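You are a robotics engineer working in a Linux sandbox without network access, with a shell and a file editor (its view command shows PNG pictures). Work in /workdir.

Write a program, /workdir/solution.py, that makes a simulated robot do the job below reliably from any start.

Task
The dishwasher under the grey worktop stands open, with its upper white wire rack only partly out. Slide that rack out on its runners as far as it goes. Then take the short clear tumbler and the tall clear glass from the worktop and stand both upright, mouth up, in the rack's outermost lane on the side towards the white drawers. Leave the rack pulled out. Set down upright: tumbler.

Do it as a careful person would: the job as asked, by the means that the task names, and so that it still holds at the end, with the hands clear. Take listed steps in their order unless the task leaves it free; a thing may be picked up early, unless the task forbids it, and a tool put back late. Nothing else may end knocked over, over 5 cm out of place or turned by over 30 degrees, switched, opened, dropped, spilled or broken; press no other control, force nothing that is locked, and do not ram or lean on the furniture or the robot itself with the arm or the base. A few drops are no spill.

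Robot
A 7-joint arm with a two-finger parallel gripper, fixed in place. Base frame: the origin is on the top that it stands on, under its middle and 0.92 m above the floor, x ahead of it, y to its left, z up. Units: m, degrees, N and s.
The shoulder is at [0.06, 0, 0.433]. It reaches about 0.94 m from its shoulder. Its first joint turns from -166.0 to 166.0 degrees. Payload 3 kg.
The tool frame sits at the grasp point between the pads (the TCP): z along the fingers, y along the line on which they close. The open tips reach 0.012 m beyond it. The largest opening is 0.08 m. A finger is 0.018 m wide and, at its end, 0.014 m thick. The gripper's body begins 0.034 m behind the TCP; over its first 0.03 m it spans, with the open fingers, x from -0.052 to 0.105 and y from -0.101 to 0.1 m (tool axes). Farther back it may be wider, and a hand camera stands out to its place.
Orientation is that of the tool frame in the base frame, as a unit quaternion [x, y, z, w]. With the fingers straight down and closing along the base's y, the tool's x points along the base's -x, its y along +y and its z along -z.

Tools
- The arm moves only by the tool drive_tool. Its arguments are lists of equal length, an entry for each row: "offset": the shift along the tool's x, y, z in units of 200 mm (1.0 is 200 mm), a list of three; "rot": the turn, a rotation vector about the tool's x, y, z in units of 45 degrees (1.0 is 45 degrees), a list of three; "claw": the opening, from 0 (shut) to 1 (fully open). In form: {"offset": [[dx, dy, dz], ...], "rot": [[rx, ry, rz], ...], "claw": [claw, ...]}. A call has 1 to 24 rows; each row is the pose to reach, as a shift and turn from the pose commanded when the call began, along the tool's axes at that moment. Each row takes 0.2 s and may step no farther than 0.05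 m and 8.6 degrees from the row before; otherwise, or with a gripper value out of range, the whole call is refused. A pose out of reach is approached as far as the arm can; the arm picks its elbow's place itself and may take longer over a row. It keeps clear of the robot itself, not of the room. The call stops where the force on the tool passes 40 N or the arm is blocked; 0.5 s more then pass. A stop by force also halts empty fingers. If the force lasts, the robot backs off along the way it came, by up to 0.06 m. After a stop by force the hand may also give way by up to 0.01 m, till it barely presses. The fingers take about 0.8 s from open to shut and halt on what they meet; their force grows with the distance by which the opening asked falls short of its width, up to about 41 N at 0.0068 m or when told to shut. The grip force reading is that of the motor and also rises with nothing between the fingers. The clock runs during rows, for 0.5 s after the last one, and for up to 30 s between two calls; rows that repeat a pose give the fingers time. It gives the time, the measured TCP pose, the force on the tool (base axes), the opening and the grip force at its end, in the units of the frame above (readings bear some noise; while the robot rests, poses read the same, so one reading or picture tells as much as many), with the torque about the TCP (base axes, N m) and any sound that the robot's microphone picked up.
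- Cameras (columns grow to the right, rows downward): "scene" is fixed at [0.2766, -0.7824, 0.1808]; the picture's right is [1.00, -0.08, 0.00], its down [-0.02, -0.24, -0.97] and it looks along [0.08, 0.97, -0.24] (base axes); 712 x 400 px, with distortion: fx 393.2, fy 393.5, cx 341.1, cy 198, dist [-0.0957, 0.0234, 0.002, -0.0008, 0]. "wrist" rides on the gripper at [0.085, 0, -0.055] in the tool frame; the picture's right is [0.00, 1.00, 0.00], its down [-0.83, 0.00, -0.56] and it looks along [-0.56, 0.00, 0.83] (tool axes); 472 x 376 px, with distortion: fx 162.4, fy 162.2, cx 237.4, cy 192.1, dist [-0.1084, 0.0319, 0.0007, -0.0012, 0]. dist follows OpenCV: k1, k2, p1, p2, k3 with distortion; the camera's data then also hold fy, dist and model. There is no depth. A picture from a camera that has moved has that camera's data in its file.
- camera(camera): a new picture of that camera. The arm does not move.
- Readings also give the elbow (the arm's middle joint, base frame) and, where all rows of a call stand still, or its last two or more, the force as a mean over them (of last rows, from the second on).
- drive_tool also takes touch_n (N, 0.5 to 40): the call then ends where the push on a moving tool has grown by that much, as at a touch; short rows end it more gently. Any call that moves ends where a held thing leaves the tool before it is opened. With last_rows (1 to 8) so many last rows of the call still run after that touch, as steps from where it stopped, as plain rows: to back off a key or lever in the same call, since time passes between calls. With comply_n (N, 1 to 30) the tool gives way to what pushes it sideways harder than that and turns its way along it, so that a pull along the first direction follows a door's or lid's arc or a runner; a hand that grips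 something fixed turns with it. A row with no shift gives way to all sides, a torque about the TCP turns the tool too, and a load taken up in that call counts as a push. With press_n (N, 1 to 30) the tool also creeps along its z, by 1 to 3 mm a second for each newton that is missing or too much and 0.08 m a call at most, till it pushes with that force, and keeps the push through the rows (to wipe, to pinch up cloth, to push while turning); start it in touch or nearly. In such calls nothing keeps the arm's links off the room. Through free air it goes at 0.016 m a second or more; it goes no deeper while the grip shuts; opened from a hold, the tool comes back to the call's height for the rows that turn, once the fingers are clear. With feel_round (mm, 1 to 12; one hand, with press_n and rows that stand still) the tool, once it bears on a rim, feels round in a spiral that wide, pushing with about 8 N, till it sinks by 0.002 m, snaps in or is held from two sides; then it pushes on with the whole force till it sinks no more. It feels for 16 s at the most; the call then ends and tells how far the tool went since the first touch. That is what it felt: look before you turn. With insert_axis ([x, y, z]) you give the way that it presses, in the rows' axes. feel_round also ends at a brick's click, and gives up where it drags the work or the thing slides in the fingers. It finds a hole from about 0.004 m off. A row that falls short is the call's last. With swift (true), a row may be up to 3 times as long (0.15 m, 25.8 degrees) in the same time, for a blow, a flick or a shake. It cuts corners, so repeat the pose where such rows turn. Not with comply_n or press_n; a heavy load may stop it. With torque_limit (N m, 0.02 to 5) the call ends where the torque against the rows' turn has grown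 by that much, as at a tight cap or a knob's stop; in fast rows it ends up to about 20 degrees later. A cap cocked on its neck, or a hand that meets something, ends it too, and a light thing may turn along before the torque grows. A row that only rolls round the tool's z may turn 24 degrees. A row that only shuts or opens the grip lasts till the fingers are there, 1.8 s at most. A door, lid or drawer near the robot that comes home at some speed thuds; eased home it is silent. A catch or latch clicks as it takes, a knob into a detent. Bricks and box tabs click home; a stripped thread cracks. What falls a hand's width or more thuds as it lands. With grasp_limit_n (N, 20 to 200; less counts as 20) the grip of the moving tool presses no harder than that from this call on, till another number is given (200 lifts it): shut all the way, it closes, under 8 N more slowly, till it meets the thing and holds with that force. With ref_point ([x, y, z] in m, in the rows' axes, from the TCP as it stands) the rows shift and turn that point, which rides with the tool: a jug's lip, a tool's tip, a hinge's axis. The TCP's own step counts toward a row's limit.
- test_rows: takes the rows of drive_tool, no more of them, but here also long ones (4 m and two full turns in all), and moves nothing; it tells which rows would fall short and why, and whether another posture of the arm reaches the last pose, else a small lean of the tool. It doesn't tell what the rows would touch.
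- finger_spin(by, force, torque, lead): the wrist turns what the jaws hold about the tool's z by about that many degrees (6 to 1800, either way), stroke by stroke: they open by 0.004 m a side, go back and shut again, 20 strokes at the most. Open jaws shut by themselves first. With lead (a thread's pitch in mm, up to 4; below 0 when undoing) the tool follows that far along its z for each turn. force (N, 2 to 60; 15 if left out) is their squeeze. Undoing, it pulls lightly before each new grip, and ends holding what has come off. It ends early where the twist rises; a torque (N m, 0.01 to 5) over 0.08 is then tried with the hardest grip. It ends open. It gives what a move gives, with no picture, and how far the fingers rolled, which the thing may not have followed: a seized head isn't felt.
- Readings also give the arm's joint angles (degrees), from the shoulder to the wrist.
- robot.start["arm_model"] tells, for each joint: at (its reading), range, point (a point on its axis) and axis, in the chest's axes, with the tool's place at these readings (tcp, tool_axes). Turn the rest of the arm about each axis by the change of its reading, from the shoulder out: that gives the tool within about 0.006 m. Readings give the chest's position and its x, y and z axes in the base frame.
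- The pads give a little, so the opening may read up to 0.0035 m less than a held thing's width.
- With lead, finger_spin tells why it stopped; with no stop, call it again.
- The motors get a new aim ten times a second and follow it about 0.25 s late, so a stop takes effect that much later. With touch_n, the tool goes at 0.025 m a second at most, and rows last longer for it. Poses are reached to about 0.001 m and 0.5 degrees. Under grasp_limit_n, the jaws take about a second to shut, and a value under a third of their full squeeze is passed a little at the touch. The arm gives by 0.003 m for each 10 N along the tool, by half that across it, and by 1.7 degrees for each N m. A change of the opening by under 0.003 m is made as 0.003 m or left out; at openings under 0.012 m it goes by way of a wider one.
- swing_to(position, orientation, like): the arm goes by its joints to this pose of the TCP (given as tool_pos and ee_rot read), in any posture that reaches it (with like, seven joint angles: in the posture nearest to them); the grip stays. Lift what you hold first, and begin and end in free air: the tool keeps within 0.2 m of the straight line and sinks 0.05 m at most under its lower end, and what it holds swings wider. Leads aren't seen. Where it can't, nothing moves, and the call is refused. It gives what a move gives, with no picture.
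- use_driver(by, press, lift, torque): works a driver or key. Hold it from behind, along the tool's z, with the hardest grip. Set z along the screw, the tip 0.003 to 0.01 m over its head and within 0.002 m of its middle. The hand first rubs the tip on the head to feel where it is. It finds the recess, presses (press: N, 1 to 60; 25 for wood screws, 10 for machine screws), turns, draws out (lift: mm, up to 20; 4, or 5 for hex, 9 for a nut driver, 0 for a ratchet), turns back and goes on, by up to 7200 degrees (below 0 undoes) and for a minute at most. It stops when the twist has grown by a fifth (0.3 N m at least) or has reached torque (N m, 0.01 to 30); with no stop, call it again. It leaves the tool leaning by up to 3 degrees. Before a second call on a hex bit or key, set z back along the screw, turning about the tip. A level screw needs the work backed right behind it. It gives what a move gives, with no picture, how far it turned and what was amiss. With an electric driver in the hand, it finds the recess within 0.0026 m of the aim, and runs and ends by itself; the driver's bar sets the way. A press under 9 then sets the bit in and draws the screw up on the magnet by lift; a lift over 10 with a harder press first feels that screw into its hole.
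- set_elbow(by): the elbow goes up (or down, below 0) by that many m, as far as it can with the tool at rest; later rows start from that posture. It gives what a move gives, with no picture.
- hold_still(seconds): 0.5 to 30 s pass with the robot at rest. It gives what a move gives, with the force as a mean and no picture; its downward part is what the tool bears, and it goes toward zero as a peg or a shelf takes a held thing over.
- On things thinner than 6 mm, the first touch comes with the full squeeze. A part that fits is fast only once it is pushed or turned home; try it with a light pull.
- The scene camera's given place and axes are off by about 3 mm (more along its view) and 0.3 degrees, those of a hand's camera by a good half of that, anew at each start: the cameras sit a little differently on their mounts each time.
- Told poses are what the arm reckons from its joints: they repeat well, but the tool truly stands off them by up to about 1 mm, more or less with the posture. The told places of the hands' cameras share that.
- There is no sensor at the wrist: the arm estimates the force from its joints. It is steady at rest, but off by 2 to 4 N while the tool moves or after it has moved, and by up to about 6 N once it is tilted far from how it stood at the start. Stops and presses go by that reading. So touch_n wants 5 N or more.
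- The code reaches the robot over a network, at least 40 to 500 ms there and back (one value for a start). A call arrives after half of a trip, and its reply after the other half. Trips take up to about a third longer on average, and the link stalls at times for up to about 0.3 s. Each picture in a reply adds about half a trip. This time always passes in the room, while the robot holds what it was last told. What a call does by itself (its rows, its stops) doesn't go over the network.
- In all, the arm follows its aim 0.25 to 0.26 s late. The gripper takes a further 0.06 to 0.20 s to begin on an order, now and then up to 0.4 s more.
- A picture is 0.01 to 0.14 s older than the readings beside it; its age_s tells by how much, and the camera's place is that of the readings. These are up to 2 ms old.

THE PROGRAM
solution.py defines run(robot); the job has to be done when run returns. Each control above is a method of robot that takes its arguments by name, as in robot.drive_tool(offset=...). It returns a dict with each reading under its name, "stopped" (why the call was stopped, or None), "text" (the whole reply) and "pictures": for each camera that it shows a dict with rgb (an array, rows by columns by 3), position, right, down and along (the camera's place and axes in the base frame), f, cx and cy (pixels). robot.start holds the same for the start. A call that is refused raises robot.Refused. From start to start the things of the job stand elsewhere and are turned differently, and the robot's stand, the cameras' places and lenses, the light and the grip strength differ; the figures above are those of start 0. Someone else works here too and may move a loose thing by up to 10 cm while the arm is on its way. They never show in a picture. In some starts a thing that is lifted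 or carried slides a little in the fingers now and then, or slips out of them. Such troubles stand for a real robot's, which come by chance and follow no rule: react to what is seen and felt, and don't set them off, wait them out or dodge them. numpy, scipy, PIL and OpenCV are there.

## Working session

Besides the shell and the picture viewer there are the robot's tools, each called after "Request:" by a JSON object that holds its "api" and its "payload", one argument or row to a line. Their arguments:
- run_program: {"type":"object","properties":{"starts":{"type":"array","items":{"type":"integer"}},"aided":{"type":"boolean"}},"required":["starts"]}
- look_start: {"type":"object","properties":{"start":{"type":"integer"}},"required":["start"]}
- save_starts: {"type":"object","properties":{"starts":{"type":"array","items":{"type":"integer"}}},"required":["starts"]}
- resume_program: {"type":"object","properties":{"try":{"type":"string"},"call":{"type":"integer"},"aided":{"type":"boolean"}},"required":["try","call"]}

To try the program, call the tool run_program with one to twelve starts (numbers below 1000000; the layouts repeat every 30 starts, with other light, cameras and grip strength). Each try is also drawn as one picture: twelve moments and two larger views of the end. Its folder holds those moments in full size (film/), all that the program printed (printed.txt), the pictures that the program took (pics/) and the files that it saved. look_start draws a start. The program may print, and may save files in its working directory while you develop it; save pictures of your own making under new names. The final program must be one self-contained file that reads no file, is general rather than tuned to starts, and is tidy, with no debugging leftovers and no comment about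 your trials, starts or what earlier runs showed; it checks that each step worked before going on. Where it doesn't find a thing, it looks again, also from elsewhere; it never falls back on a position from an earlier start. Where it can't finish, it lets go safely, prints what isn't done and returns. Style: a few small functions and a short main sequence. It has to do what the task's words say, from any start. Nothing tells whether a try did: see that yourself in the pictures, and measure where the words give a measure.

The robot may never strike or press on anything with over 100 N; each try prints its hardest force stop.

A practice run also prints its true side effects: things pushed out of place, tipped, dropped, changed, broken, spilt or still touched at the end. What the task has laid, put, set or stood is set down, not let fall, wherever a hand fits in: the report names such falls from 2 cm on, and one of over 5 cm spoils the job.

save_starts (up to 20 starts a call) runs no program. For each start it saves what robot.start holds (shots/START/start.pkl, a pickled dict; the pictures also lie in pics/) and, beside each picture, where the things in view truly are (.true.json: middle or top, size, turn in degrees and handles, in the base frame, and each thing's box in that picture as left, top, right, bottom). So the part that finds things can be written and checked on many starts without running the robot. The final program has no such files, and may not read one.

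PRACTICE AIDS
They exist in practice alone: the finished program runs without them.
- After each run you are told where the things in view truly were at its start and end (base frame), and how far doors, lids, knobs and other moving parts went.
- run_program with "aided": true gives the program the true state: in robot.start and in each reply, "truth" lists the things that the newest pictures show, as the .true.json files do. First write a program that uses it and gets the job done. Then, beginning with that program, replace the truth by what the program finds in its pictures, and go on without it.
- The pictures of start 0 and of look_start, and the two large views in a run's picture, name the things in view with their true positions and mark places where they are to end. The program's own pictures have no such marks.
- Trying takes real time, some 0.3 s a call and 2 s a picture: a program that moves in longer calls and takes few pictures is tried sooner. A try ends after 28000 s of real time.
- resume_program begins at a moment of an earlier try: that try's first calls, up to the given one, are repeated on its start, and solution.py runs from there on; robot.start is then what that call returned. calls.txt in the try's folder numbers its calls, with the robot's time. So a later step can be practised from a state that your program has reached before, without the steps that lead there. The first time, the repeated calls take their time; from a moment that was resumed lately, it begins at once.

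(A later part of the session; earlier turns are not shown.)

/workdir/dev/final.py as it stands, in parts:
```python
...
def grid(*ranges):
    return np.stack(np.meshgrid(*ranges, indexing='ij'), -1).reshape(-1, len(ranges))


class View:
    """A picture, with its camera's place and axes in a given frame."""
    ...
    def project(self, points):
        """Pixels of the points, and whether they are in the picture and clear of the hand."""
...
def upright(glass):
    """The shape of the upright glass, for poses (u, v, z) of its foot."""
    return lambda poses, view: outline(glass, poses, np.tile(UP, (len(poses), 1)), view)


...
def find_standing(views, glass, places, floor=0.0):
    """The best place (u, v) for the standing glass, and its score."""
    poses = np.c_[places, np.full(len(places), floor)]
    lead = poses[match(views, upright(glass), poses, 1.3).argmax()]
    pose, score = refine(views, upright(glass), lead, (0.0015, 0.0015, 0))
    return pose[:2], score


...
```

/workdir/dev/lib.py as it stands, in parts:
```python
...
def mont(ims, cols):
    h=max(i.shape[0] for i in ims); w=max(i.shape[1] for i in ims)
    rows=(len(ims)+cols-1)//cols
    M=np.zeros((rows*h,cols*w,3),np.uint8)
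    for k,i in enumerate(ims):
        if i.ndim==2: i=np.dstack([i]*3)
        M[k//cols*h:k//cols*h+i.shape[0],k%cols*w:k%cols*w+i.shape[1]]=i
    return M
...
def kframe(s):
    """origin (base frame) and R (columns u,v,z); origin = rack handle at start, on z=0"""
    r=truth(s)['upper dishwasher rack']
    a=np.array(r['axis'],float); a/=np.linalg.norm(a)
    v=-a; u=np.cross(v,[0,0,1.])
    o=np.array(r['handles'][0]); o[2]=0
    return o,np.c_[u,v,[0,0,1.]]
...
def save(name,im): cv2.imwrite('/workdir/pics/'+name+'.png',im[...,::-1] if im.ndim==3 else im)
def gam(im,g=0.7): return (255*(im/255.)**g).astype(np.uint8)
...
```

Request:
{"api": "run_program", "payload": {
  "starts": [100,101,102,103,104,105,106,107,108,109,110,121],
  "aided": false
}}

```text
start 100: the program ran to its end; ended at 199 s after 127 calls; force stops 0; side effects: none; picture: runs/022_start100/film.png
truly, at the start (base frame, m): upper dishwasher rack middle [0.292, 0.332, -0.32], slid to 0.18 (shut 0.0, open 0.44); plain tumbler middle [0.215, 0.445, 0.05], turned -130.0 degrees; tall glass middle [0.397, 0.667, 0.075], turned 23.0 degrees; pink pot holder pad middle [0.304, 0.806, 0.375], its own corners [[0.215, 0.91, 0.376], [0.307, 0.801, 0.239], [0.405, 0.719, 0.373], [0.305, 0.808, 0.516]], 10% lying open
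truly, at the end (base frame, m): upper dishwasher rack middle [0.476, 0.148, -0.32], slid to 0.44 (shut 0.0, open 0.44); plain tumbler middle [0.395, -0.036, -0.296], turned -131.0 degrees; upper rack glass lane top [0.341, 0.016, -0.346], turned 45.0 degrees; tall glass middle [0.445, -0.086, -0.271], turned 23.0 degrees; dishwasher water valve middle [0.729, 0.301, 0.109], turned to 180.0 degrees (shut 0.0, open 180.0)
truly, parts that move: upper dishwasher rack slides from 0 (shut) to 440 (open) mm: 180 at the start, 179.6 to 440 on the way, 440 at the end; dishwasher water valve turns from 0 (shut) to 180 (open) degrees: 180 at the start, 180 to 180 on the way, 180 at the end; upper spray arm turns from 0 (shut) to 360 (open) degrees: 0 at the start, 0 to 0 on the way, 0 at the end; detergent flap turns from 0 (shut) to 100 (open) degrees: -0 at the start, -0 to -0 on the way, -0 at the end; dishwasher door turns from 0 (shut) to 88 (open) degrees: 49 at the start, 49 to 49 on the way, 49 at the end; bottle pull-out drawer slides from 0 (shut) to 420 (open) mm: 0 at the start, 0 to 0 on the way, 0 at the end
Done.

start 101: the program ran to its end; ended at 213 s after 128 calls; force stops 0; side effects: none; picture: runs/022_start101/film.png
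truly, at the start (base frame, m): upper dishwasher rack middle [0.342, 0.028, -0.32], slid to 0.18 (shut 0.0, open 0.44); plain tumbler middle [0.558, 0.241, 0.05], turned 44.0 degrees; tall glass middle [0.327, 0.21, 0.075], turned -161.0 degrees; pink pot holder pad middle [0.685, 0.355, 0.375], its own corners [[0.696, 0.491, 0.376], [0.684, 0.349, 0.239], [0.695, 0.222, 0.373], [0.687, 0.356, 0.516]], 10% lying open; blue slotted block middle [0.432, 0.393, 0.093], turned 3.0 degrees; pink pot holder middle [0.687, 0.355, 0.523], turned -91.0 degrees
truly, at the end (base frame, m): upper dishwasher rack middle [0.342, -0.232, -0.32], slid to 0.44 (shut 0.0, open 0.44); plain tumbler middle [0.154, -0.302, -0.296], turned 44.0 degrees; upper rack glass lane top [0.152, -0.23, -0.346], turned 0.0 degrees; tall glass middle [0.154, -0.375, -0.271], turned -161.0 degrees; dishwasher water valve middle [0.628, -0.303, 0.109], turned to 180.0 degrees (shut 0.0, open 180.0)
truly, parts that move: upper dishwasher rack slides from 0 (shut) to 440 (open) mm: 180 at the start, 180 to 440 on the way, 440 at the end; dishwasher water valve turns from 0 (shut) to 180 (open) degrees: 180 at the start, 180 to 180 on the way, 180 at the end; upper spray arm turns from 0 (shut) to 360 (open) degrees: 0 at the start, 0 to 0 on the way, 0 at the end; detergent flap turns from 0 (shut) to 100 (open) degrees: -0 at the start, -0 to -0 on the way, -0 at the end; dishwasher door turns from 0 (shut) to 88 (open) degrees: 49 at the start, 49 to 49 on the way, 49 at the end; bottle pull-out drawer slides from 0 (shut) to 420 (open) mm: 0 at the start, 0 to 0 on the way, 0 at the end
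Done.

start 102: the program ran to its end; ended at 210 s after 132 calls; force stops 0; side effects: none; picture: runs/022_start102/film.png
truly, at the start (base frame, m): upper dishwasher rack middle [0.442, 0.028, -0.32], slid to 0.18 (shut 0.0, open 0.44); plain tumbler middle [0.556, 0.272, 0.05], turned -3.0 degrees; upper rack glass lane top [0.252, 0.03, -0.346], turned 0.0 degrees; tall glass middle [0.68, 0.263, 0.075], turned -76.0 degrees; blue slotted block middle [0.449, 0.393, 0.093], turned 3.0 degrees; beige pot holder middle [0.396, 0.588, 0.387], turned 0.0 degrees; pink pot holder pad middle [0.785, 0.355, 0.375], its own corners [[0.796, 0.491, 0.376], [0.784, 0.349, 0.239], [0.795, 0.222, 0.373], [0.787, 0.356, 0.516]], 10% lying open; salt pot lid middle [0.734, 0.495, 0.1], turned 0.0 degrees; salt pot middle [0.736, 0.495, 0.041], turned -22.0 degrees; pink pot holder middle [0.787, 0.355, 0.523], turned -91.0 degrees; round pot holder middle [0.672, 0.588, 0.482], turned 0.0 degrees; butter paddle middle [0.764, 0.569, 0.098], turned 0.0 degrees
truly, at the end (base frame, m): upper dishwasher rack middle [0.442, -0.232, -0.32], slid to 0.44 (shut 0.0, open 0.44); plain tumbler middle [0.253, -0.305, -0.296], turned -2.0 degrees; upper rack glass lane top [0.252, -0.23, -0.346], turned 0.0 degrees; tall glass middle [0.255, -0.375, -0.271], turned -76.0 degrees; dishwasher water valve middle [0.728, -0.303, 0.109], turned to 180.0 degrees (shut 0.0, open 180.0)
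truly, parts that move: upper dishwasher rack slides from 0 (shut) to 440 (open) mm: 180 at the start, 180 to 440 on the way, 440 at the end; dishwasher water valve turns from 0 (shut) to 180 (open) degrees: 180 at the start, 180 to 180 on the way, 180 at the end; upper spray arm turns from 0 (shut) to 360 (open) degrees: 0 at the start, 0 to 0 on the way, 0 at the end; detergent flap turns from 0 (shut) to 100 (open) degrees: -0 at the start, -0 to -0 on the way, -0 at the end; dishwasher door turns from 0 (shut) to 88 (open) degrees: 49 at the start, 49 to 49 on the way, 49 at the end; bottle pull-out drawer slides from 0 (shut) to 420 (open) mm: 0 at the start, 0 to 0 on the way, 0 at the end
Done.

start 103: the program ran to its end; ended at 182 s after 123 calls; force stops 0; side effects: none; picture: runs/022_start103/film.png
truly, at the start (base frame, m): upper dishwasher rack middle [0.442, 0.028, -0.32], slid to 0.18 (shut 0.0, open 0.44); plain tumbler middle [0.49, 0.06, 0.05], turned -6.0 degrees; upper rack glass lane top [0.252, 0.03, -0.346], turned 0.0 degrees; tall glass middle [0.561, -0.043, 0.075], turned 84.0 degrees; dishwasher water valve middle [0.728, -0.303, 0.109], turned to 180.0 degrees (shut 0.0, open 180.0)
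truly, at the end (base frame, m): upper dishwasher rack middle [0.442, -0.232, -0.32], slid to 0.44 (shut 0.0, open 0.44); plain tumbler middle [0.254, -0.303, -0.296], turned 9.0 degrees; upper rack glass lane top [0.252, -0.23, -0.346], turned 0.0 degrees; tall glass middle [0.256, -0.376, -0.271], turned 83.0 degrees; dishwasher water valve middle [0.728, -0.303, 0.109], turned to 180.0 degrees (shut 0.0, open 180.0)
truly, parts that move: upper dishwasher rack slides from 0 (shut) to 440 (open) mm: 180 at the start, 180 to 440 on the way, 440 at the end; dishwasher water valve turns from 0 (shut) to 180 (open) degrees: 180 at the start, 180 to 180 on the way, 180 at the end; upper spray arm turns from 0 (shut) to 360 (open) degrees: 0 at the start, 0 to 0 on the way, 0 at the end; detergent flap turns from 0 (shut) to 100 (open) degrees: -0 at the start, -0 to -0 on the way, -0 at the end; dishwasher door turns from 0 (shut) to 88 (open) degrees: 49 at the start, 49 to 49 on the way, 49 at the end; bottle pull-out drawer slides from 0 (shut) to 420 (open) mm: 0 at the start, 0 to 0 on the way, 0 at the end
Done.

start 104: the program ran to its end; ended at 234 s after 140 calls; force stops 0; side effects: none; picture: runs/022_start104/film.png
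truly, at the start (base frame, m): upper dishwasher rack middle [0.342, 0.028, -0.32], slid to 0.18 (shut 0.0, open 0.44); plain tumbler middle [0.393, 0.007, 0.05], turned 19.0 degrees; upper rack glass lane top [0.152, 0.03, -0.346], turned 0.0 degrees; tall glass middle [0.293, 0.273, 0.075], turned 71.0 degrees; dishwasher water valve middle [0.628, -0.303, 0.109], turned to 180.0 degrees (shut 0.0, open 180.0)
truly, at the end (base frame, m): upper dishwasher rack middle [0.342, -0.232, -0.32], slid to 0.44 (shut 0.0, open 0.44); plain tumbler middle [0.153, -0.307, -0.296], turned 19.0 degrees; upper rack glass lane top [0.152, -0.23, -0.346], turned 0.0 degrees; tall glass middle [0.155, -0.377, -0.271], turned 71.0 degrees; dishwasher water valve middle [0.628, -0.303, 0.109], turned to 180.0 degrees (shut 0.0, open 180.0)
truly, parts that move: upper dishwasher rack slides from 0 (shut) to 440 (open) mm: 180 at the start, 180 to 440 on the way, 440 at the end; dishwasher water valve turns from 0 (shut) to 180 (open) degrees: 180 at the start, 180 to 180 on the way, 180 at the end; upper spray arm turns from 0 (shut) to 360 (open) degrees: 0 at the start, 0 to 0 on the way, 0 at the end; detergent flap turns from 0 (shut) to 100 (open) degrees: -0 at the start, -0 to -0 on the way, -0 at the end; dishwasher door turns from 0 (shut) to 88 (open) degrees: 49 at the start, 49 to 49 on the way, 49 at the end; bottle pull-out drawer slides from 0 (shut) to 420 (open) mm: 0 at the start, 0 to 0 on the way, 0 at the end
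Trying again: the tumbler is no longer where it was seen.
Done.

start 105: the program ran to its end; ended at 201 s after 123 calls; force stops 0; side effects: none; picture: runs/022_start105/film.png
truly, at the start (base frame, m): upper dishwasher rack middle [0.292, 0.332, -0.32], slid to 0.18 (shut 0.0, open 0.44); plain tumbler middle [0.345, 0.266, 0.05], turned -159.0 degrees; upper rack glass lane top [0.157, 0.199, -0.346], turned 45.0 degrees; tall glass middle [0.513, 0.451, 0.075], turned 131.0 degrees; blue slotted block middle [0.19, 0.605, 0.093], turned 48.0 degrees; pink pot holder pad middle [0.304, 0.806, 0.375], its own corners [[0.215, 0.91, 0.376], [0.307, 0.801, 0.239], [0.405, 0.719, 0.373], [0.305, 0.808, 0.516]], 10% lying open; beige pot holder middle [-0.135, 0.695, 0.387], turned 45.0 degrees
truly, at the end (base frame, m): upper dishwasher rack middle [0.476, 0.148, -0.32], slid to 0.44 (shut 0.0, open 0.44); plain tumbler middle [0.393, -0.034, -0.296], turned -159.0 degrees; upper rack glass lane top [0.341, 0.016, -0.346], turned 45.0 degrees; tall glass middle [0.447, -0.084, -0.271], turned 132.0 degrees; dishwasher water valve middle [0.729, 0.301, 0.109], turned to 180.0 degrees (shut 0.0, open 180.0)
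truly, parts that move: upper dishwasher rack slides from 0 (shut) to 440 (open) mm: 180 at the start, 179.7 to 440 on the way, 440 at the end; dishwasher water valve turns from 0 (shut) to 180 (open) degrees: 180 at the start, 180 to 180 on the way, 180 at the end; upper spray arm turns from 0 (shut) to 360 (open) degrees: 0 at the start, 0 to 0 on the way, 0 at the end; detergent flap turns from 0 (shut) to 100 (open) degrees: -0 at the start, -0 to -0 on the way, -0 at the end; dishwasher door turns from 0 (shut) to 88 (open) degrees: 49 at the start, 49 to 49 on the way, 49 at the end; bottle pull-out drawer slides from 0 (shut) to 420 (open) mm: 0 at the start, 0 to 0 on the way, 0 at the end
Done.

start 106: the program ran to its end; ended at 186 s after 125 calls; force stops 0; side effects: none; picture: runs/022_start106/film.png
truly, at the start (base frame, m): upper dishwasher rack middle [-0.028, 0.442, -0.32], slid to 0.18 (shut 0.0, open 0.44); plain tumbler middle [-0.107, 0.401, 0.05], turned -178.0 degrees; tall glass middle [-0.014, 0.408, 0.075], turned 75.0 degrees
truly, at the end (base frame, m): upper dishwasher rack middle [0.232, 0.442, -0.32], slid to 0.44 (shut 0.0, open 0.44); plain tumbler middle [0.304, 0.254, -0.296], turned 137.0 degrees; upper rack glass lane top [0.23, 0.252, -0.346], turned 90.0 degrees; tall glass middle [0.375, 0.253, -0.271], turned 75.0 degrees; dishwasher water valve middle [0.303, 0.729, 0.109], turned to 180.0 degrees (shut 0.0, open 180.0)
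truly, parts that move: upper dishwasher rack slides from 0 (shut) to 440 (open) mm: 180 at the start, 180 to 440 on the way, 440 at the end; dishwasher water valve turns from 0 (shut) to 180 (open) degrees: 180 at the start, 180 to 180 on the way, 180 at the end; upper spray arm turns from 0 (shut) to 360 (open) degrees: 0 at the start, 0 to 0 on the way, 0 at the end; detergent flap turns from 0 (shut) to 100 (open) degrees: -0 at the start, -0 to -0 on the way, -0 at the end; dishwasher door turns from 0 (shut) to 88 (open) degrees: 49 at the start, 49 to 49 on the way, 49 at the end; bottle pull-out drawer slides from 0 (shut) to 420 (open) mm: 0 at the start, 0 to 0 on the way, 0 at the end
Done.

start 107: the program ran to its end; ended at 217 s after 150 calls; force stops 0; side effects: none; picture: runs/022_start107/film.png
truly, at the start (base frame, m): upper dishwasher rack middle [0.292, 0.332, -0.32], slid to 0.18 (shut 0.0, open 0.44); plain tumbler middle [0.246, 0.303, 0.05], turned 80.0 degrees; upper rack glass lane top [0.157, 0.199, -0.346], turned 45.0 degrees; tall glass middle [0.333, 0.436, 0.075], turned 173.0 degrees; blue slotted block middle [-0.003, 0.553, 0.093], turned 48.0 degrees
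truly, at the end (base frame, m): upper dishwasher rack middle [0.476, 0.148, -0.32], slid to 0.44 (shut 0.0, open 0.44); plain tumbler middle [0.395, -0.036, -0.296], turned 82.0 degrees; upper rack glass lane top [0.341, 0.016, -0.346], turned 45.0 degrees; tall glass middle [0.446, -0.084, -0.271], turned 173.0 degrees; dishwasher water valve middle [0.729, 0.301, 0.109], turned to 180.0 degrees (shut 0.0, open 180.0)
truly, parts that move: upper dishwasher rack slides from 0 (shut) to 440 (open) mm: 180 at the start, 180 to 440 on the way, 440 at the end; dishwasher water valve turns from 0 (shut) to 180 (open) degrees: 180 at the start, 180 to 180 on the way, 180 at the end; upper spray arm turns from 0 (shut) to 360 (open) degrees: 0 at the start, 0 to 0 on the way, 0 at the end; detergent flap turns from 0 (shut) to 100 (open) degrees: -0 at the start, -0 to -0 on the way, -0 at the end; dishwasher door turns from 0 (shut) to 88 (open) degrees: 49 at the start, 49 to 49 on the way, 49 at the end; bottle pull-out drawer slides from 0 (shut) to 420 (open) mm: 0 at the start, 0 to 0 on the way, 0 at the end
Trying again: the tumbler slipped out of the fingers.
Done.

start 108: the program ran to its end; ended at 202 s after 126 calls; force stops 0; side effects: none; picture: runs/022_start108/film.png
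truly, at the start (base frame, m): upper dishwasher rack middle [0.292, 0.332, -0.32], slid to 0.18 (shut 0.0, open 0.44); plain tumbler middle [0.295, 0.689, 0.05], turned 180.0 degrees; upper rack glass lane top [0.157, 0.199, -0.346], turned 45.0 degrees; tall glass middle [0.148, 0.638, 0.075], turned -37.0 degrees; dishwasher water valve middle [0.729, 0.301, 0.109], turned to 180.0 degrees (shut 0.0, open 180.0)
truly, at the end (base frame, m): upper dishwasher rack middle [0.476, 0.148, -0.32], slid to 0.44 (shut 0.0, open 0.44); plain tumbler middle [0.394, -0.034, -0.296], turned -179.0 degrees; upper rack glass lane top [0.341, 0.015, -0.346], turned 45.0 degrees; tall glass middle [0.447, -0.085, -0.271], turned -7.0 degrees; dishwasher water valve middle [0.729, 0.301, 0.109], turned to 180.0 degrees (shut 0.0, open 180.0)
truly, parts that move: upper dishwasher rack slides from 0 (shut) to 440 (open) mm: 180 at the start, 179.9 to 440 on the way, 440 at the end; dishwasher water valve turns from 0 (shut) to 180 (open) degrees: 180 at the start, 180 to 180 on the way, 180 at the end; upper spray arm turns from 0 (shut) to 360 (open) degrees: 0 at the start, 0 to 0 on the way, 0 at the end; detergent flap turns from 0 (shut) to 100 (open) degrees: -0 at the start, -0 to -0 on the way, -0 at the end; dishwasher door turns from 0 (shut) to 88 (open) degrees: 49 at the start, 49 to 49 on the way, 49 at the end; bottle pull-out drawer slides from 0 (shut) to 420 (open) mm: 0 at the start, 0 to 0 on the way, 0 at the end
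Done.

start 109: the program ran to its end; ended at 196 s after 124 calls; force stops 0; side effects: none; picture: runs/022_start109/film.png
truly, at the start (base frame, m): upper dishwasher rack middle [0.442, 0.028, -0.32], slid to 0.18 (shut 0.0, open 0.44); plain tumbler middle [0.423, 0.066, 0.05], turned 92.0 degrees; tall glass middle [0.668, 0.14, 0.075], turned -157.0 degrees; blue slotted block middle [0.562, 0.341, 0.093], turned 3.0 degrees; pink pot holder pad middle [0.785, 0.355, 0.375], its own corners [[0.796, 0.491, 0.376], [0.784, 0.349, 0.239], [0.795, 0.222, 0.373], [0.787, 0.356, 0.516]], 10% lying open; pink pot holder middle [0.787, 0.355, 0.523], turned -91.0 degrees
truly, at the end (base frame, m): upper dishwasher rack middle [0.442, -0.232, -0.32], slid to 0.44 (shut 0.0, open 0.44); plain tumbler middle [0.255, -0.304, -0.296], turned 92.0 degrees; upper rack glass lane top [0.252, -0.23, -0.346], turned 0.0 degrees; tall glass middle [0.257, -0.376, -0.271], turned -157.0 degrees; dishwasher water valve middle [0.728, -0.303, 0.109], turned to 180.0 degrees (shut 0.0, open 180.0)
truly, parts that move: upper dishwasher rack slides from 0 (shut) to 440 (open) mm: 180 at the start, 180 to 440 on the way, 440 at the end; dishwasher water valve turns from 0 (shut) to 180 (open) degrees: 180 at the start, 180 to 180 on the way, 180 at the end; upper spray arm turns from 0 (shut) to 360 (open) degrees: 0 at the start, 0 to 0 on the way, -0 at the end; detergent flap turns from 0 (shut) to 100 (open) degrees: -0 at the start, -0 to -0 on the way, -0 at the end; dishwasher door turns from 0 (shut) to 88 (open) degrees: 49 at the start, 49 to 49 on the way, 49 at the end; bottle pull-out drawer slides from 0 (shut) to 420 (open) mm: 0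 at the start, 0 to 0 on the way, 0 at the end
Done.

start 110: the program ran to its end; ended at 187 s after 126 calls; force stops 0; side effects: none; picture: runs/022_start110/film.png
truly, at the start (base frame, m): upper dishwasher rack middle [0.292, 0.332, -0.32], slid to 0.18 (shut 0.0, open 0.44); plain tumbler middle [0.197, 0.388, 0.05], turned -48.0 degrees; upper rack glass lane top [0.157, 0.199, -0.346], turned 45.0 degrees; tall glass middle [0.156, 0.531, 0.075], turned 66.0 degrees
truly, at the end (base frame, m): upper dishwasher rack middle [0.476, 0.148, -0.32], slid to 0.44 (shut 0.0, open 0.44); plain tumbler middle [0.395, -0.035, -0.296], turned -48.0 degrees; upper rack glass lane top [0.341, 0.015, -0.346], turned 45.0 degrees; tall glass middle [0.445, -0.086, -0.271], turned 81.0 degrees; dishwasher water valve middle [0.729, 0.301, 0.109], turned to 180.0 degrees (shut 0.0, open 180.0)
truly, parts that move: upper dishwasher rack slides from 0 (shut) to 440 (open) mm: 180 at the start, 180 to 440 on the way, 440 at the end; dishwasher water valve turns from 0 (shut) to 180 (open) degrees: 180 at the start, 180 to 180 on the way, 180 at the end; upper spray arm turns from 0 (shut) to 360 (open) degrees: 0 at the start, 0 to 0 on the way, -0 at the end; detergent flap turns from 0 (shut) to 100 (open) degrees: -0 at the start, -0 to -0 on the way, -0 at the end; dishwasher door turns from 0 (shut) to 88 (open) degrees: 49 at the start, 49 to 49 on the way, 49 at the end; bottle pull-out drawer slides from 0 (shut) to 420 (open) mm: 0 at the start, 0 to 0 on the way, 0 at the end
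Done.

start 121: the program ran to its end; ended at 277 s after 182 calls; force stops 0; side effects: none; picture: runs/022_start121/film.png
truly, at the start (base frame, m): upper dishwasher rack middle [0.442, 0.028, -0.32], slid to 0.18 (shut 0.0, open 0.44); plain tumbler middle [0.315, -0.048, 0.05], turned 152.0 degrees; upper rack glass lane top [0.252, 0.03, -0.346], turned 0.0 degrees; tall glass middle [0.64, 0.27, 0.075], turned -82.0 degrees; dishwasher water valve middle [0.728, -0.303, 0.109], turned to 180.0 degrees (shut 0.0, open 180.0)
truly, at the end (base frame, m): upper dishwasher rack middle [0.442, -0.232, -0.32], slid to 0.44 (shut 0.0, open 0.44); plain tumbler middle [0.315, -0.048, 0.05], turned 152.0 degrees; upper rack glass lane top [0.252, -0.23, -0.346], turned 0.0 degrees; tall glass middle [0.257, -0.377, -0.271], turned -82.0 degrees; dishwasher water valve middle [0.728, -0.303, 0.109], turned to 180.0 degrees (shut 0.0, open 180.0)
truly, parts that move: upper dishwasher rack slides from 0 (shut) to 440 (open) mm: 180 at the start, 180 to 440 on the way, 440 at the end; dishwasher water valve turns from 0 (shut) to 180 (open) degrees: 180 at the start, 180 to 180 on the way, 180 at the end; upper spray arm turns from 0 (shut) to 360 (open) degrees: 0 at the start, 0 to 0 on the way, 0 at the end; detergent flap turns from 0 (shut) to 100 (open) degrees: -0 at the start, -0 to -0 on the way, -0 at the end; dishwasher door turns from 0 (shut) to 88 (open) degrees: 49 at the start, 49 to 49 on the way, 49 at the end; bottle pull-out drawer slides from 0 (shut) to 420 (open) mm: 0 at the start, 0 to 0 on the way, 0 at the end
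Trying again: the tumbler is no longer where it was seen.
Trying again: the tumbler is no longer where it was seen.
Trying again: the tumbler is no longer where it was seen.
Trying again: the tumbler is no longer where it was seen.
Trying again: the tumbler is no longer where it was seen.
Trying again: the tumbler is no longer where it was seen.
Trying again: the tumbler is no longer where it was seen.
Trying again: the tumbler is no longer where it was seen.
Not done: the tumbler is not seen standing in the lane.
```

```bash
cd /workdir; ls runs/022_start121 runs/022_start121/pics | head -120; cat runs/022_start121/calls.txt | sed -n 55,110p | cut -c1-200; cat dev/st.py; cat dev/lib.py
```

```text
runs/022_start121:
calls.txt
film
film.png
pics
printed.txt
solution.py

runs/022_start121/pics:
000_scene.json
000_scene.png
000_wrist.json
000_wrist.png
002_scene.json
002_scene.png
004_wrist.json
004_wrist.png
009_wrist.json
009_wrist.png
040_wrist.json
040_wrist.png
043_wrist.json
043_wrist.png
045_wrist.json
045_wrist.png
052_wrist.json
052_wrist.png
055_wrist.json
055_wrist.png
057_wrist.json
057_wrist.png
059_wrist.json
059_wrist.png
062_wrist.json
062_wrist.png
067_wrist.json
067_wrist.png
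069_wrist.json
069_wrist.png
071_wrist.json
071_wrist.png
074_wrist.json
074_wrist.png
076_wrist.json
076_wrist.png
081_wrist.json
081_wrist.png
084_wrist.json
084_wrist.png
086_wrist.json
086_wrist.png
088_wrist.json
088_wrist.png
091_wrist.json
091_wrist.png
096_wrist.json
096_wrist.png
098_wrist.json
098_wrist.png
100_wrist.json
100_wrist.png
103_wrist.json
103_wrist.png
105_wrist.json
105_wrist.png
110_wrist.json
110_wrist.png
113_wrist.json
113_wrist.png
115_wrist.json
115_wrist.png
117_wrist.json
117_wrist.png
120_wrist.json
120_wrist.png
124_wrist.json
124_wrist.png
127_wrist.json
127_wrist.png
129_wrist.json
129_wrist.png
131_wrist.json
131_wrist.png
134_wrist.json
134_wrist.png
138_wrist.json
138_wrist.png
141_wrist.json
141_wrist.png
143_wrist.json
143_wrist.png
145_wrist.json
145_wrist.png
148_wrist.json
148_wrist.png
153_wrist.json
153_wrist.png
156_wrist.json
156_wrist.png
158_wrist.json
158_wrist.png
160_wrist.json
160_wrist.png
162_wrist.json
162_wrist.png
167_wrist.json
167_wrist.png
169_wrist.json
169_wrist.png
171_wrist.json
171_wrist.png
173_wrist.json
173_wrist.png
176_wrist.json
176_wrist.png
180_wrist.json
180_wrist.png
185_wrist.json
185_wrist.png
188_wrist.json
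55 78.4 s camera
56 80.5 s drive_tool
57 80.6 s camera
58 82.0 s drive_tool
59 82.2 s camera
60 84.5 s drive_tool
61 84.6 s camera
62 88.5 s drive_tool
63 88.6 s camera
64 90.5 s drive_tool
65 92.1 s drive_tool
66 93.9 s drive_tool
67 94.0 s camera
68 96.3 s drive_tool
69 96.4 s camera
70 97.9 s drive_tool
71 98.0 s camera
72 101.0 s drive_tool
73 101.1 s camera
74 105.8 s drive_tool
75 105.9 s camera
76 107.8 s drive_tool
77 109.7 s drive_tool
78 112.1 s drive_tool
79 112.2 s camera
80 114.4 s drive_tool
81 114.5 s camera
82 116.8 s drive_tool
83 116.9 s camera
84 119.1 s drive_tool
85 119.3 s camera
86 123.5 s drive_tool
87 123.6 s camera
88 125.5 s drive_tool
89 127.3 s drive_tool
90 129.3 s drive_tool
91 129.4 s camera
92 132.2 s drive_tool
93 132.4 s camera
94 134.6 s drive_tool
95 134.7 s camera
96 137.9 s drive_tool
97 138.0 s camera
98 142.9 s drive_tool
99 143.0 s camera
100 145.0 s drive_tool
101 147.4 s drive_tool
102 149.8 s drive_tool
103 149.9 s camera
104 151.9 s drive_tool
105 152.1 s camera
106 153.5 s drive_tool
107 153.7 s camera
108 156.7 s drive_tool
109 156.8 s camera
110 161.7 s drive_tool
import sys,glob
for d in sorted(sum([glob.glob(f'/workdir/runs/{a}_start*') for a in sys.argv[1:]],[])):
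    T=open(d+'/trace.txt').read().split('\n'); out=[]; name=''
    for i,l in enumerate(T):
        if l.startswith('   plan'):
            if l.split()[1]!=name: name=l.split()[1]; out.append('| '+name[:3])
        if 'CAM look_again' in l: out.append(T[i+1].split()[-1]+('L' if 'lying' in T[i+1] else ''))
        if 'fit' in l and 'see_rack' in l: out.append('r'+l.split()[-1])
    print(d.split('/')[-1],*out)
import pickle, json, numpy as np, cv2, glob, os, sys
np.set_printoptions(precision=4, suppress=True, linewidth=200)
def mont(ims, cols):
    h=max(i.shape[0] for i in ims); w=max(i.shape[1] for i in ims)
    rows=(len(ims)+cols-1)//cols
    M=np.zeros((rows*h,cols*w,3),np.uint8)
    for k,i in enumerate(ims):
        if i.ndim==2: i=np.dstack([i]*3)
        M[k//cols*h:k//cols*h+i.shape[0],k%cols*w:k%cols*w+i.shape[1]]=i
    return M
def start(s): return pickle.load(open(f'/workdir/shots/{s}/start.pkl','rb'))
def truth(s):
    T={}
    for c in ('scene','wrist'):
        for t in json.load(open(f'/workdir/shots/{s%30}/pics/000_{c}.true.json'))['things']: T[t['name']]=t
    return T
def kframe(s):
    """origin (base frame) and R (columns u,v,z); origin = rack handle at start, on z=0"""
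    r=truth(s)['upper dishwasher rack']
    a=np.array(r['axis'],float); a/=np.linalg.norm(a)
    v=-a; u=np.cross(v,[0,0,1.])
    o=np.array(r['handles'][0]); o[2]=0
    return o,np.c_[u,v,[0,0,1.]]
def project(p,P):
    d=P-np.array(p['position']); z=d@np.array(p['along'])
    z=np.where(z>1e-3,z,np.nan)
    x=d@np.array(p['right'])/z; y=d@np.array(p['down'])/z
    k1,k2,p1,p2,k3=p['dist']; r2=x*x+y*y; g=1+r2*(k1+r2*(k2+r2*k3))
    return np.stack([p['cx']+p['f']*(x*g+2*p1*x*y+p2*(r2+2*x*x)), p['cy']+p['fy']*(y*g+p1*(r2+2*y*y)+2*p2*x*y)],-1)
def ray(p,px):
    Km=np.array([[p['f'],0,p['cx']],[0,p['fy'],p['cy']],[0,0,1]])
    q=cv2.undistortPointsIter(np.array(px,float).reshape(-1,1,2),Km,np.array(p['dist'],float),None,None,(3,50,1e-9)).reshape(-1,2)
    d=q[:,:1]*np.array(p['right'])+q[:,1:]*np.array(p['down'])+np.array(p['along'])
    return d/np.linalg.norm(d,axis=1,keepdims=True)
def tok(p,o,R):
    q=dict(p); q['position']=(np.array(p['position'])-o)@R
    for k in ('right','down','along'): q[k]=np.array(p[k])@R
    return q
def ortho(p,P):
    uv=np.nan_to_num(project(p,P),nan=-99).astype(np.float32)
    return cv2.remap(p['rgb'],uv[...,0],uv[...,1],cv2.INTER_CUBIC)
def planez(z,u0,u1,v0,v1,res):
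    U,V=np.meshgrid(np.arange(u0,u1,res),np.arange(v1,v0,-res))
    return np.dstack([U,V,np.full_like(U,z)])
def planev(v,u0,u1,z0,z1,res):
    U,Z=np.meshgrid(np.arange(u0,u1,res),np.arange(z1,z0,-res))
    return np.dstack([U,np.full_like(U,v),Z])
def planeu(u,v0,v1,z0,z1,res):
    V,Z=np.meshgrid(np.arange(v0,v1,res),np.arange(z1,z0,-res))
    return np.dstack([np.full_like(V,u),V,Z])
def ticks(im,a0,b1,res,step=0.1,grid=False):
    im=im.copy(); h,w=im.shape[:2]
    for a in np.arange(np.ceil(a0/step-1e-6)*step,a0+w*res,step):
        x=int(round((a-a0)/res)); cv2.line(im,(x,0),(x,h if grid else 8),(255,255,0),1); cv2.putText(im,f'{a:.2f}',(x+2,20),0,0.4,(255,255,0),1)
    for b in np.arange(np.floor(b1/step+1e-6)*step,b1-h*res,-step):
        y=int(round((b1-b)/res)); cv2.line(im,(0,y),(w if grid else 8,y),(255,255,0),1); cv2.putText(im,f'{b:.2f}',(10,y+4),0,0.4,(255,255,0),1)
    return im
def save(name,im): cv2.imwrite('/workdir/pics/'+name+'.png',im[...,::-1] if im.ndim==3 else im)
def gam(im,g=0.7): return (255*(im/255.)**g).astype(np.uint8)
def runlog(name):
    L=pickle.load(open(glob.glob(f'/workdir/runs/{name}*/log.pkl')[0],'rb'))
    for e in L: e['k']=tok(e['pic'],e['o'],e['K'])
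    return L
```

View /workdir/runs/022_start121/film.png

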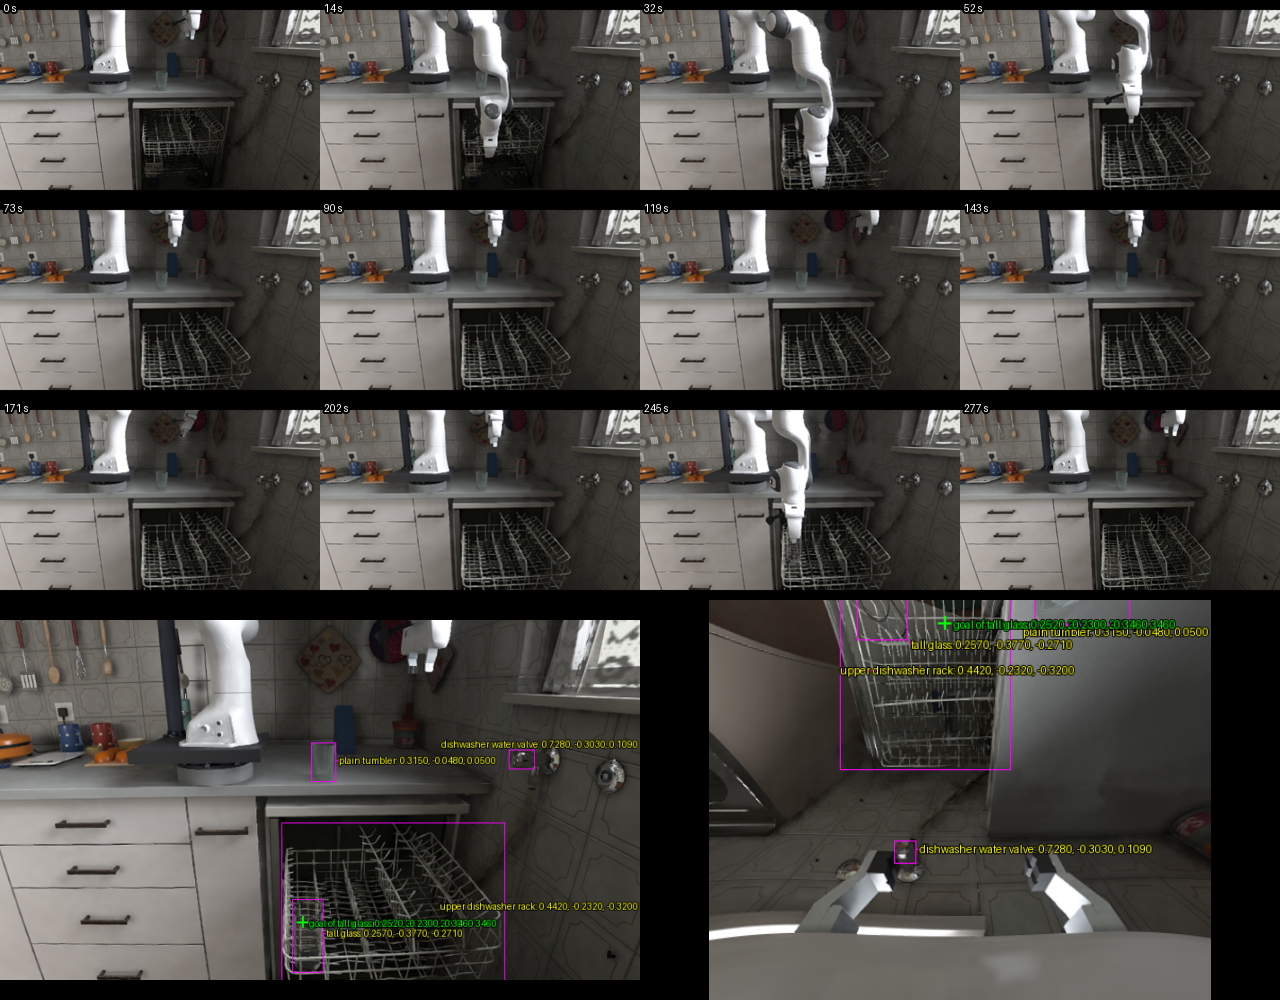

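```bash
cd /workdir/dev; cat ../runs/022_start121/pics/062_wrist.json; cat > off.py <<'EOF'
from lib import *
import importlib.util
def loadsol(p='/workdir/dev/final.py'):
    sp=importlib.util.spec_from_file_location('S',p); S=importlib.util.module_from_spec(sp); sp.loader.exec_module(S); return S
def pic(run,n,cam='wrist'):
    j=json.load(open(f'/workdir/runs/{run}/pics/{n:03d}_{cam}.json'))
    p={k:(np.array(v) if isinstance(v,list) else v) for k,v in j.items()}
    p['rgb']=cv2.imread(f'/workdir/runs/{run}/pics/{n:03d}_{cam}.png')[...,::-1].copy()
    return p
def pics(run): return sorted(int(os.path.basename(f)[:3]) for f in glob.glob(f'/workdir/runs/{run}/pics/*_wrist.png'))
EOF
python3 - <<'EOF'
from off import *
S=loadsol()
o,R=kframe(121)
print(o,R)
T=(np.array([0.315,-0.048,0])-o)@R; print(T)
ims=[]
for n in pics('022_start121'):
    if not 50<n<110: continue
    p=pic('022_start121',n)
    V=S.View(p,True,o,R)
    pl=T[:2]+S.grid(*[np.arange(-0.012,0.013,0.004)]*2)
    pose,sc=S.find_standing([V],S.TUMBLER,pl)
    pl=T[:2]+S.grid(*[np.arange(-0.13,0.13,0.004)]*2); pl=pl[pl[:,1]>0.11]
    pose2,sc2=S.find_standing([V],S.TUMBLER,pl)
    P,W=S.upright(S.TUMBLER)(T[None],V); px,seen=V.project(P[0])
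    print(n,V.position,V.axes[2],'near',pose-T[:2],round(sc,2),'any',pose2-T[:2],round(sc2,2),seen.mean().round(2))
    im=gam(p['rgb']).copy()
    for q in px[::3]: cv2.circle(im,tuple(int(x) for x in q),0,(255,0,0),-1)
    cv2.putText(im,str(n),(5,370),0,0.6,(255,0,0),2)
    ims.append(im)
save('f121',mont(ims[:12],4))
EOF
```

```text
{"position": [0.2901, -0.0592, 0.3057], "right": [0.0029, 1.0, -0.0022], "down": [0.8288, -0.0011, 0.5596], "along": [0.5596, -0.0034, -0.8288], "f": 162.4, "cx": 237.4, "cy": 192.1, "fy": 162.2, "dist": [-0.1084, 0.0319, 0.0007, -0.0012, 0], "model": "radial", "age_s": 0.029}[ 0.444 -0.202  0.   ] [[ 1. -0.  0.]
 [ 0.  1.  0.]
 [-0. -0.  1.]]
[-0.129  0.154  0.   ]
52 [-0.0084  0.2198  0.4016] [ 0.2505  0.0014 -0.9681] near [-0.0015  0.0012] 0.4 any [-0.0011  0.0032] 0.4 1.0
55 [-0.01    0.4807  0.4003] [ 0.2415 -0.0023 -0.9703] near [ 0.0003 -0.0005] 0.47 any [ 0.0003 -0.0006] 0.47 1.0
57 [0.1172 0.5195 0.3755] [ 0.5624  0.0026 -0.8268] near [-0.019 -0.019] 0.0 any [0.1219 0.041 ] 0.03 0.0
59 [0.116  0.2216 0.3733] [ 0.5708  0.003  -0.821 ] near [-0.019 -0.019] 0.0 any [ 0.1218 -0.0435] 0.11 0.0
62 [-0.1539  0.1428  0.3057] [ 0.5596 -0.0034 -0.8288] near [-0.0068 -0.0087] 0.28 any [-0.0626  0.0257] 0.26 1.0
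67 [0.0195 0.1912 0.3998] [ 0.2475 -0.0007 -0.9689] near [ 0.0015 -0.0033] 0.48 any [ 0.0016 -0.0033] 0.48 1.0
69 [0.0203 0.4503 0.4002] [ 0.2475 -0.001  -0.9689] near [-0.0016 -0.0006] 0.52 any [-0.0016 -0.0005] 0.52 1.0
71 [0.1473 0.4887 0.3755] [ 0.5634  0.0029 -0.8262] near [-0.019 -0.019] 0.0 any [-0.137 -0.049] 0.0 0.0
74 [0.1452 0.1896 0.3733] [ 0.5656  0.     -0.8246] near [-0.019 -0.019] 0.0 any [-0.137 -0.049] 0.0 0.0
76 [-0.1547  0.1427  0.306 ] [ 0.5624 -0.0075 -0.8269] near [-0.0063 -0.0084] 0.26 any [-0.0624  0.0245] 0.28 1.0
81 [-0.0087  0.2218  0.4001] [ 0.2504 -0.0031 -0.9681] near [-0.001   0.0034] 0.41 any [-0.001   0.0035] 0.41 1.0
84 [-0.0108  0.4792  0.3999] [ 0.2495  0.0035 -0.9684] near [-0.0019  0.    ] 0.49 any [-0.002   0.0001] 0.49 1.0
86 [0.1177 0.52   0.3751] [ 0.5584 -0.0032 -0.8295] near [-0.019 -0.019] 0.0 any [0.1241 0.0315] 0.03 0.0
88 [0.1157 0.2202 0.3728] [ 0.5684  0.0036 -0.8228] near [-0.019 -0.019] 0.0 any [ 0.1222 -0.0427] 0.08 0.0
91 [-0.1534  0.1473  0.3055] [ 0.5589 -0.0057 -0.8292] near [-0.0112 -0.0063] 0.28 any [-0.0113 -0.0064] 0.28 1.0
96 [0.0191 0.1899 0.3994] [ 0.2502 -0.0013 -0.9682] near [-0.0008 -0.002 ] 0.48 any [ 0.0009 -0.0028] 0.48 1.0
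98 [0.0202 0.4503 0.3987] [ 0.25   -0.0018 -0.9683] near [-0.0016 -0.0011] 0.53 any [-0.0018 -0.0011] 0.53 1.0
100 [0.1468 0.4904 0.375 ] [ 0.5618 -0.0035 -0.8273] near [-0.019 -0.019] 0.0 any [-0.137 -0.049] 0.0 0.0
103 [0.1467 0.1904 0.3733] [ 0.5631  0.0029 -0.8264] near [-0.019 -0.019] 0.0 any [-0.137 -0.049] 0.0 0.0
105 [-0.1541  0.141   0.3046] [ 0.5643  0.0022 -0.8255] near [-0.0072 -0.0127] 0.27 any [-0.063   0.0254] 0.28 1.0
```

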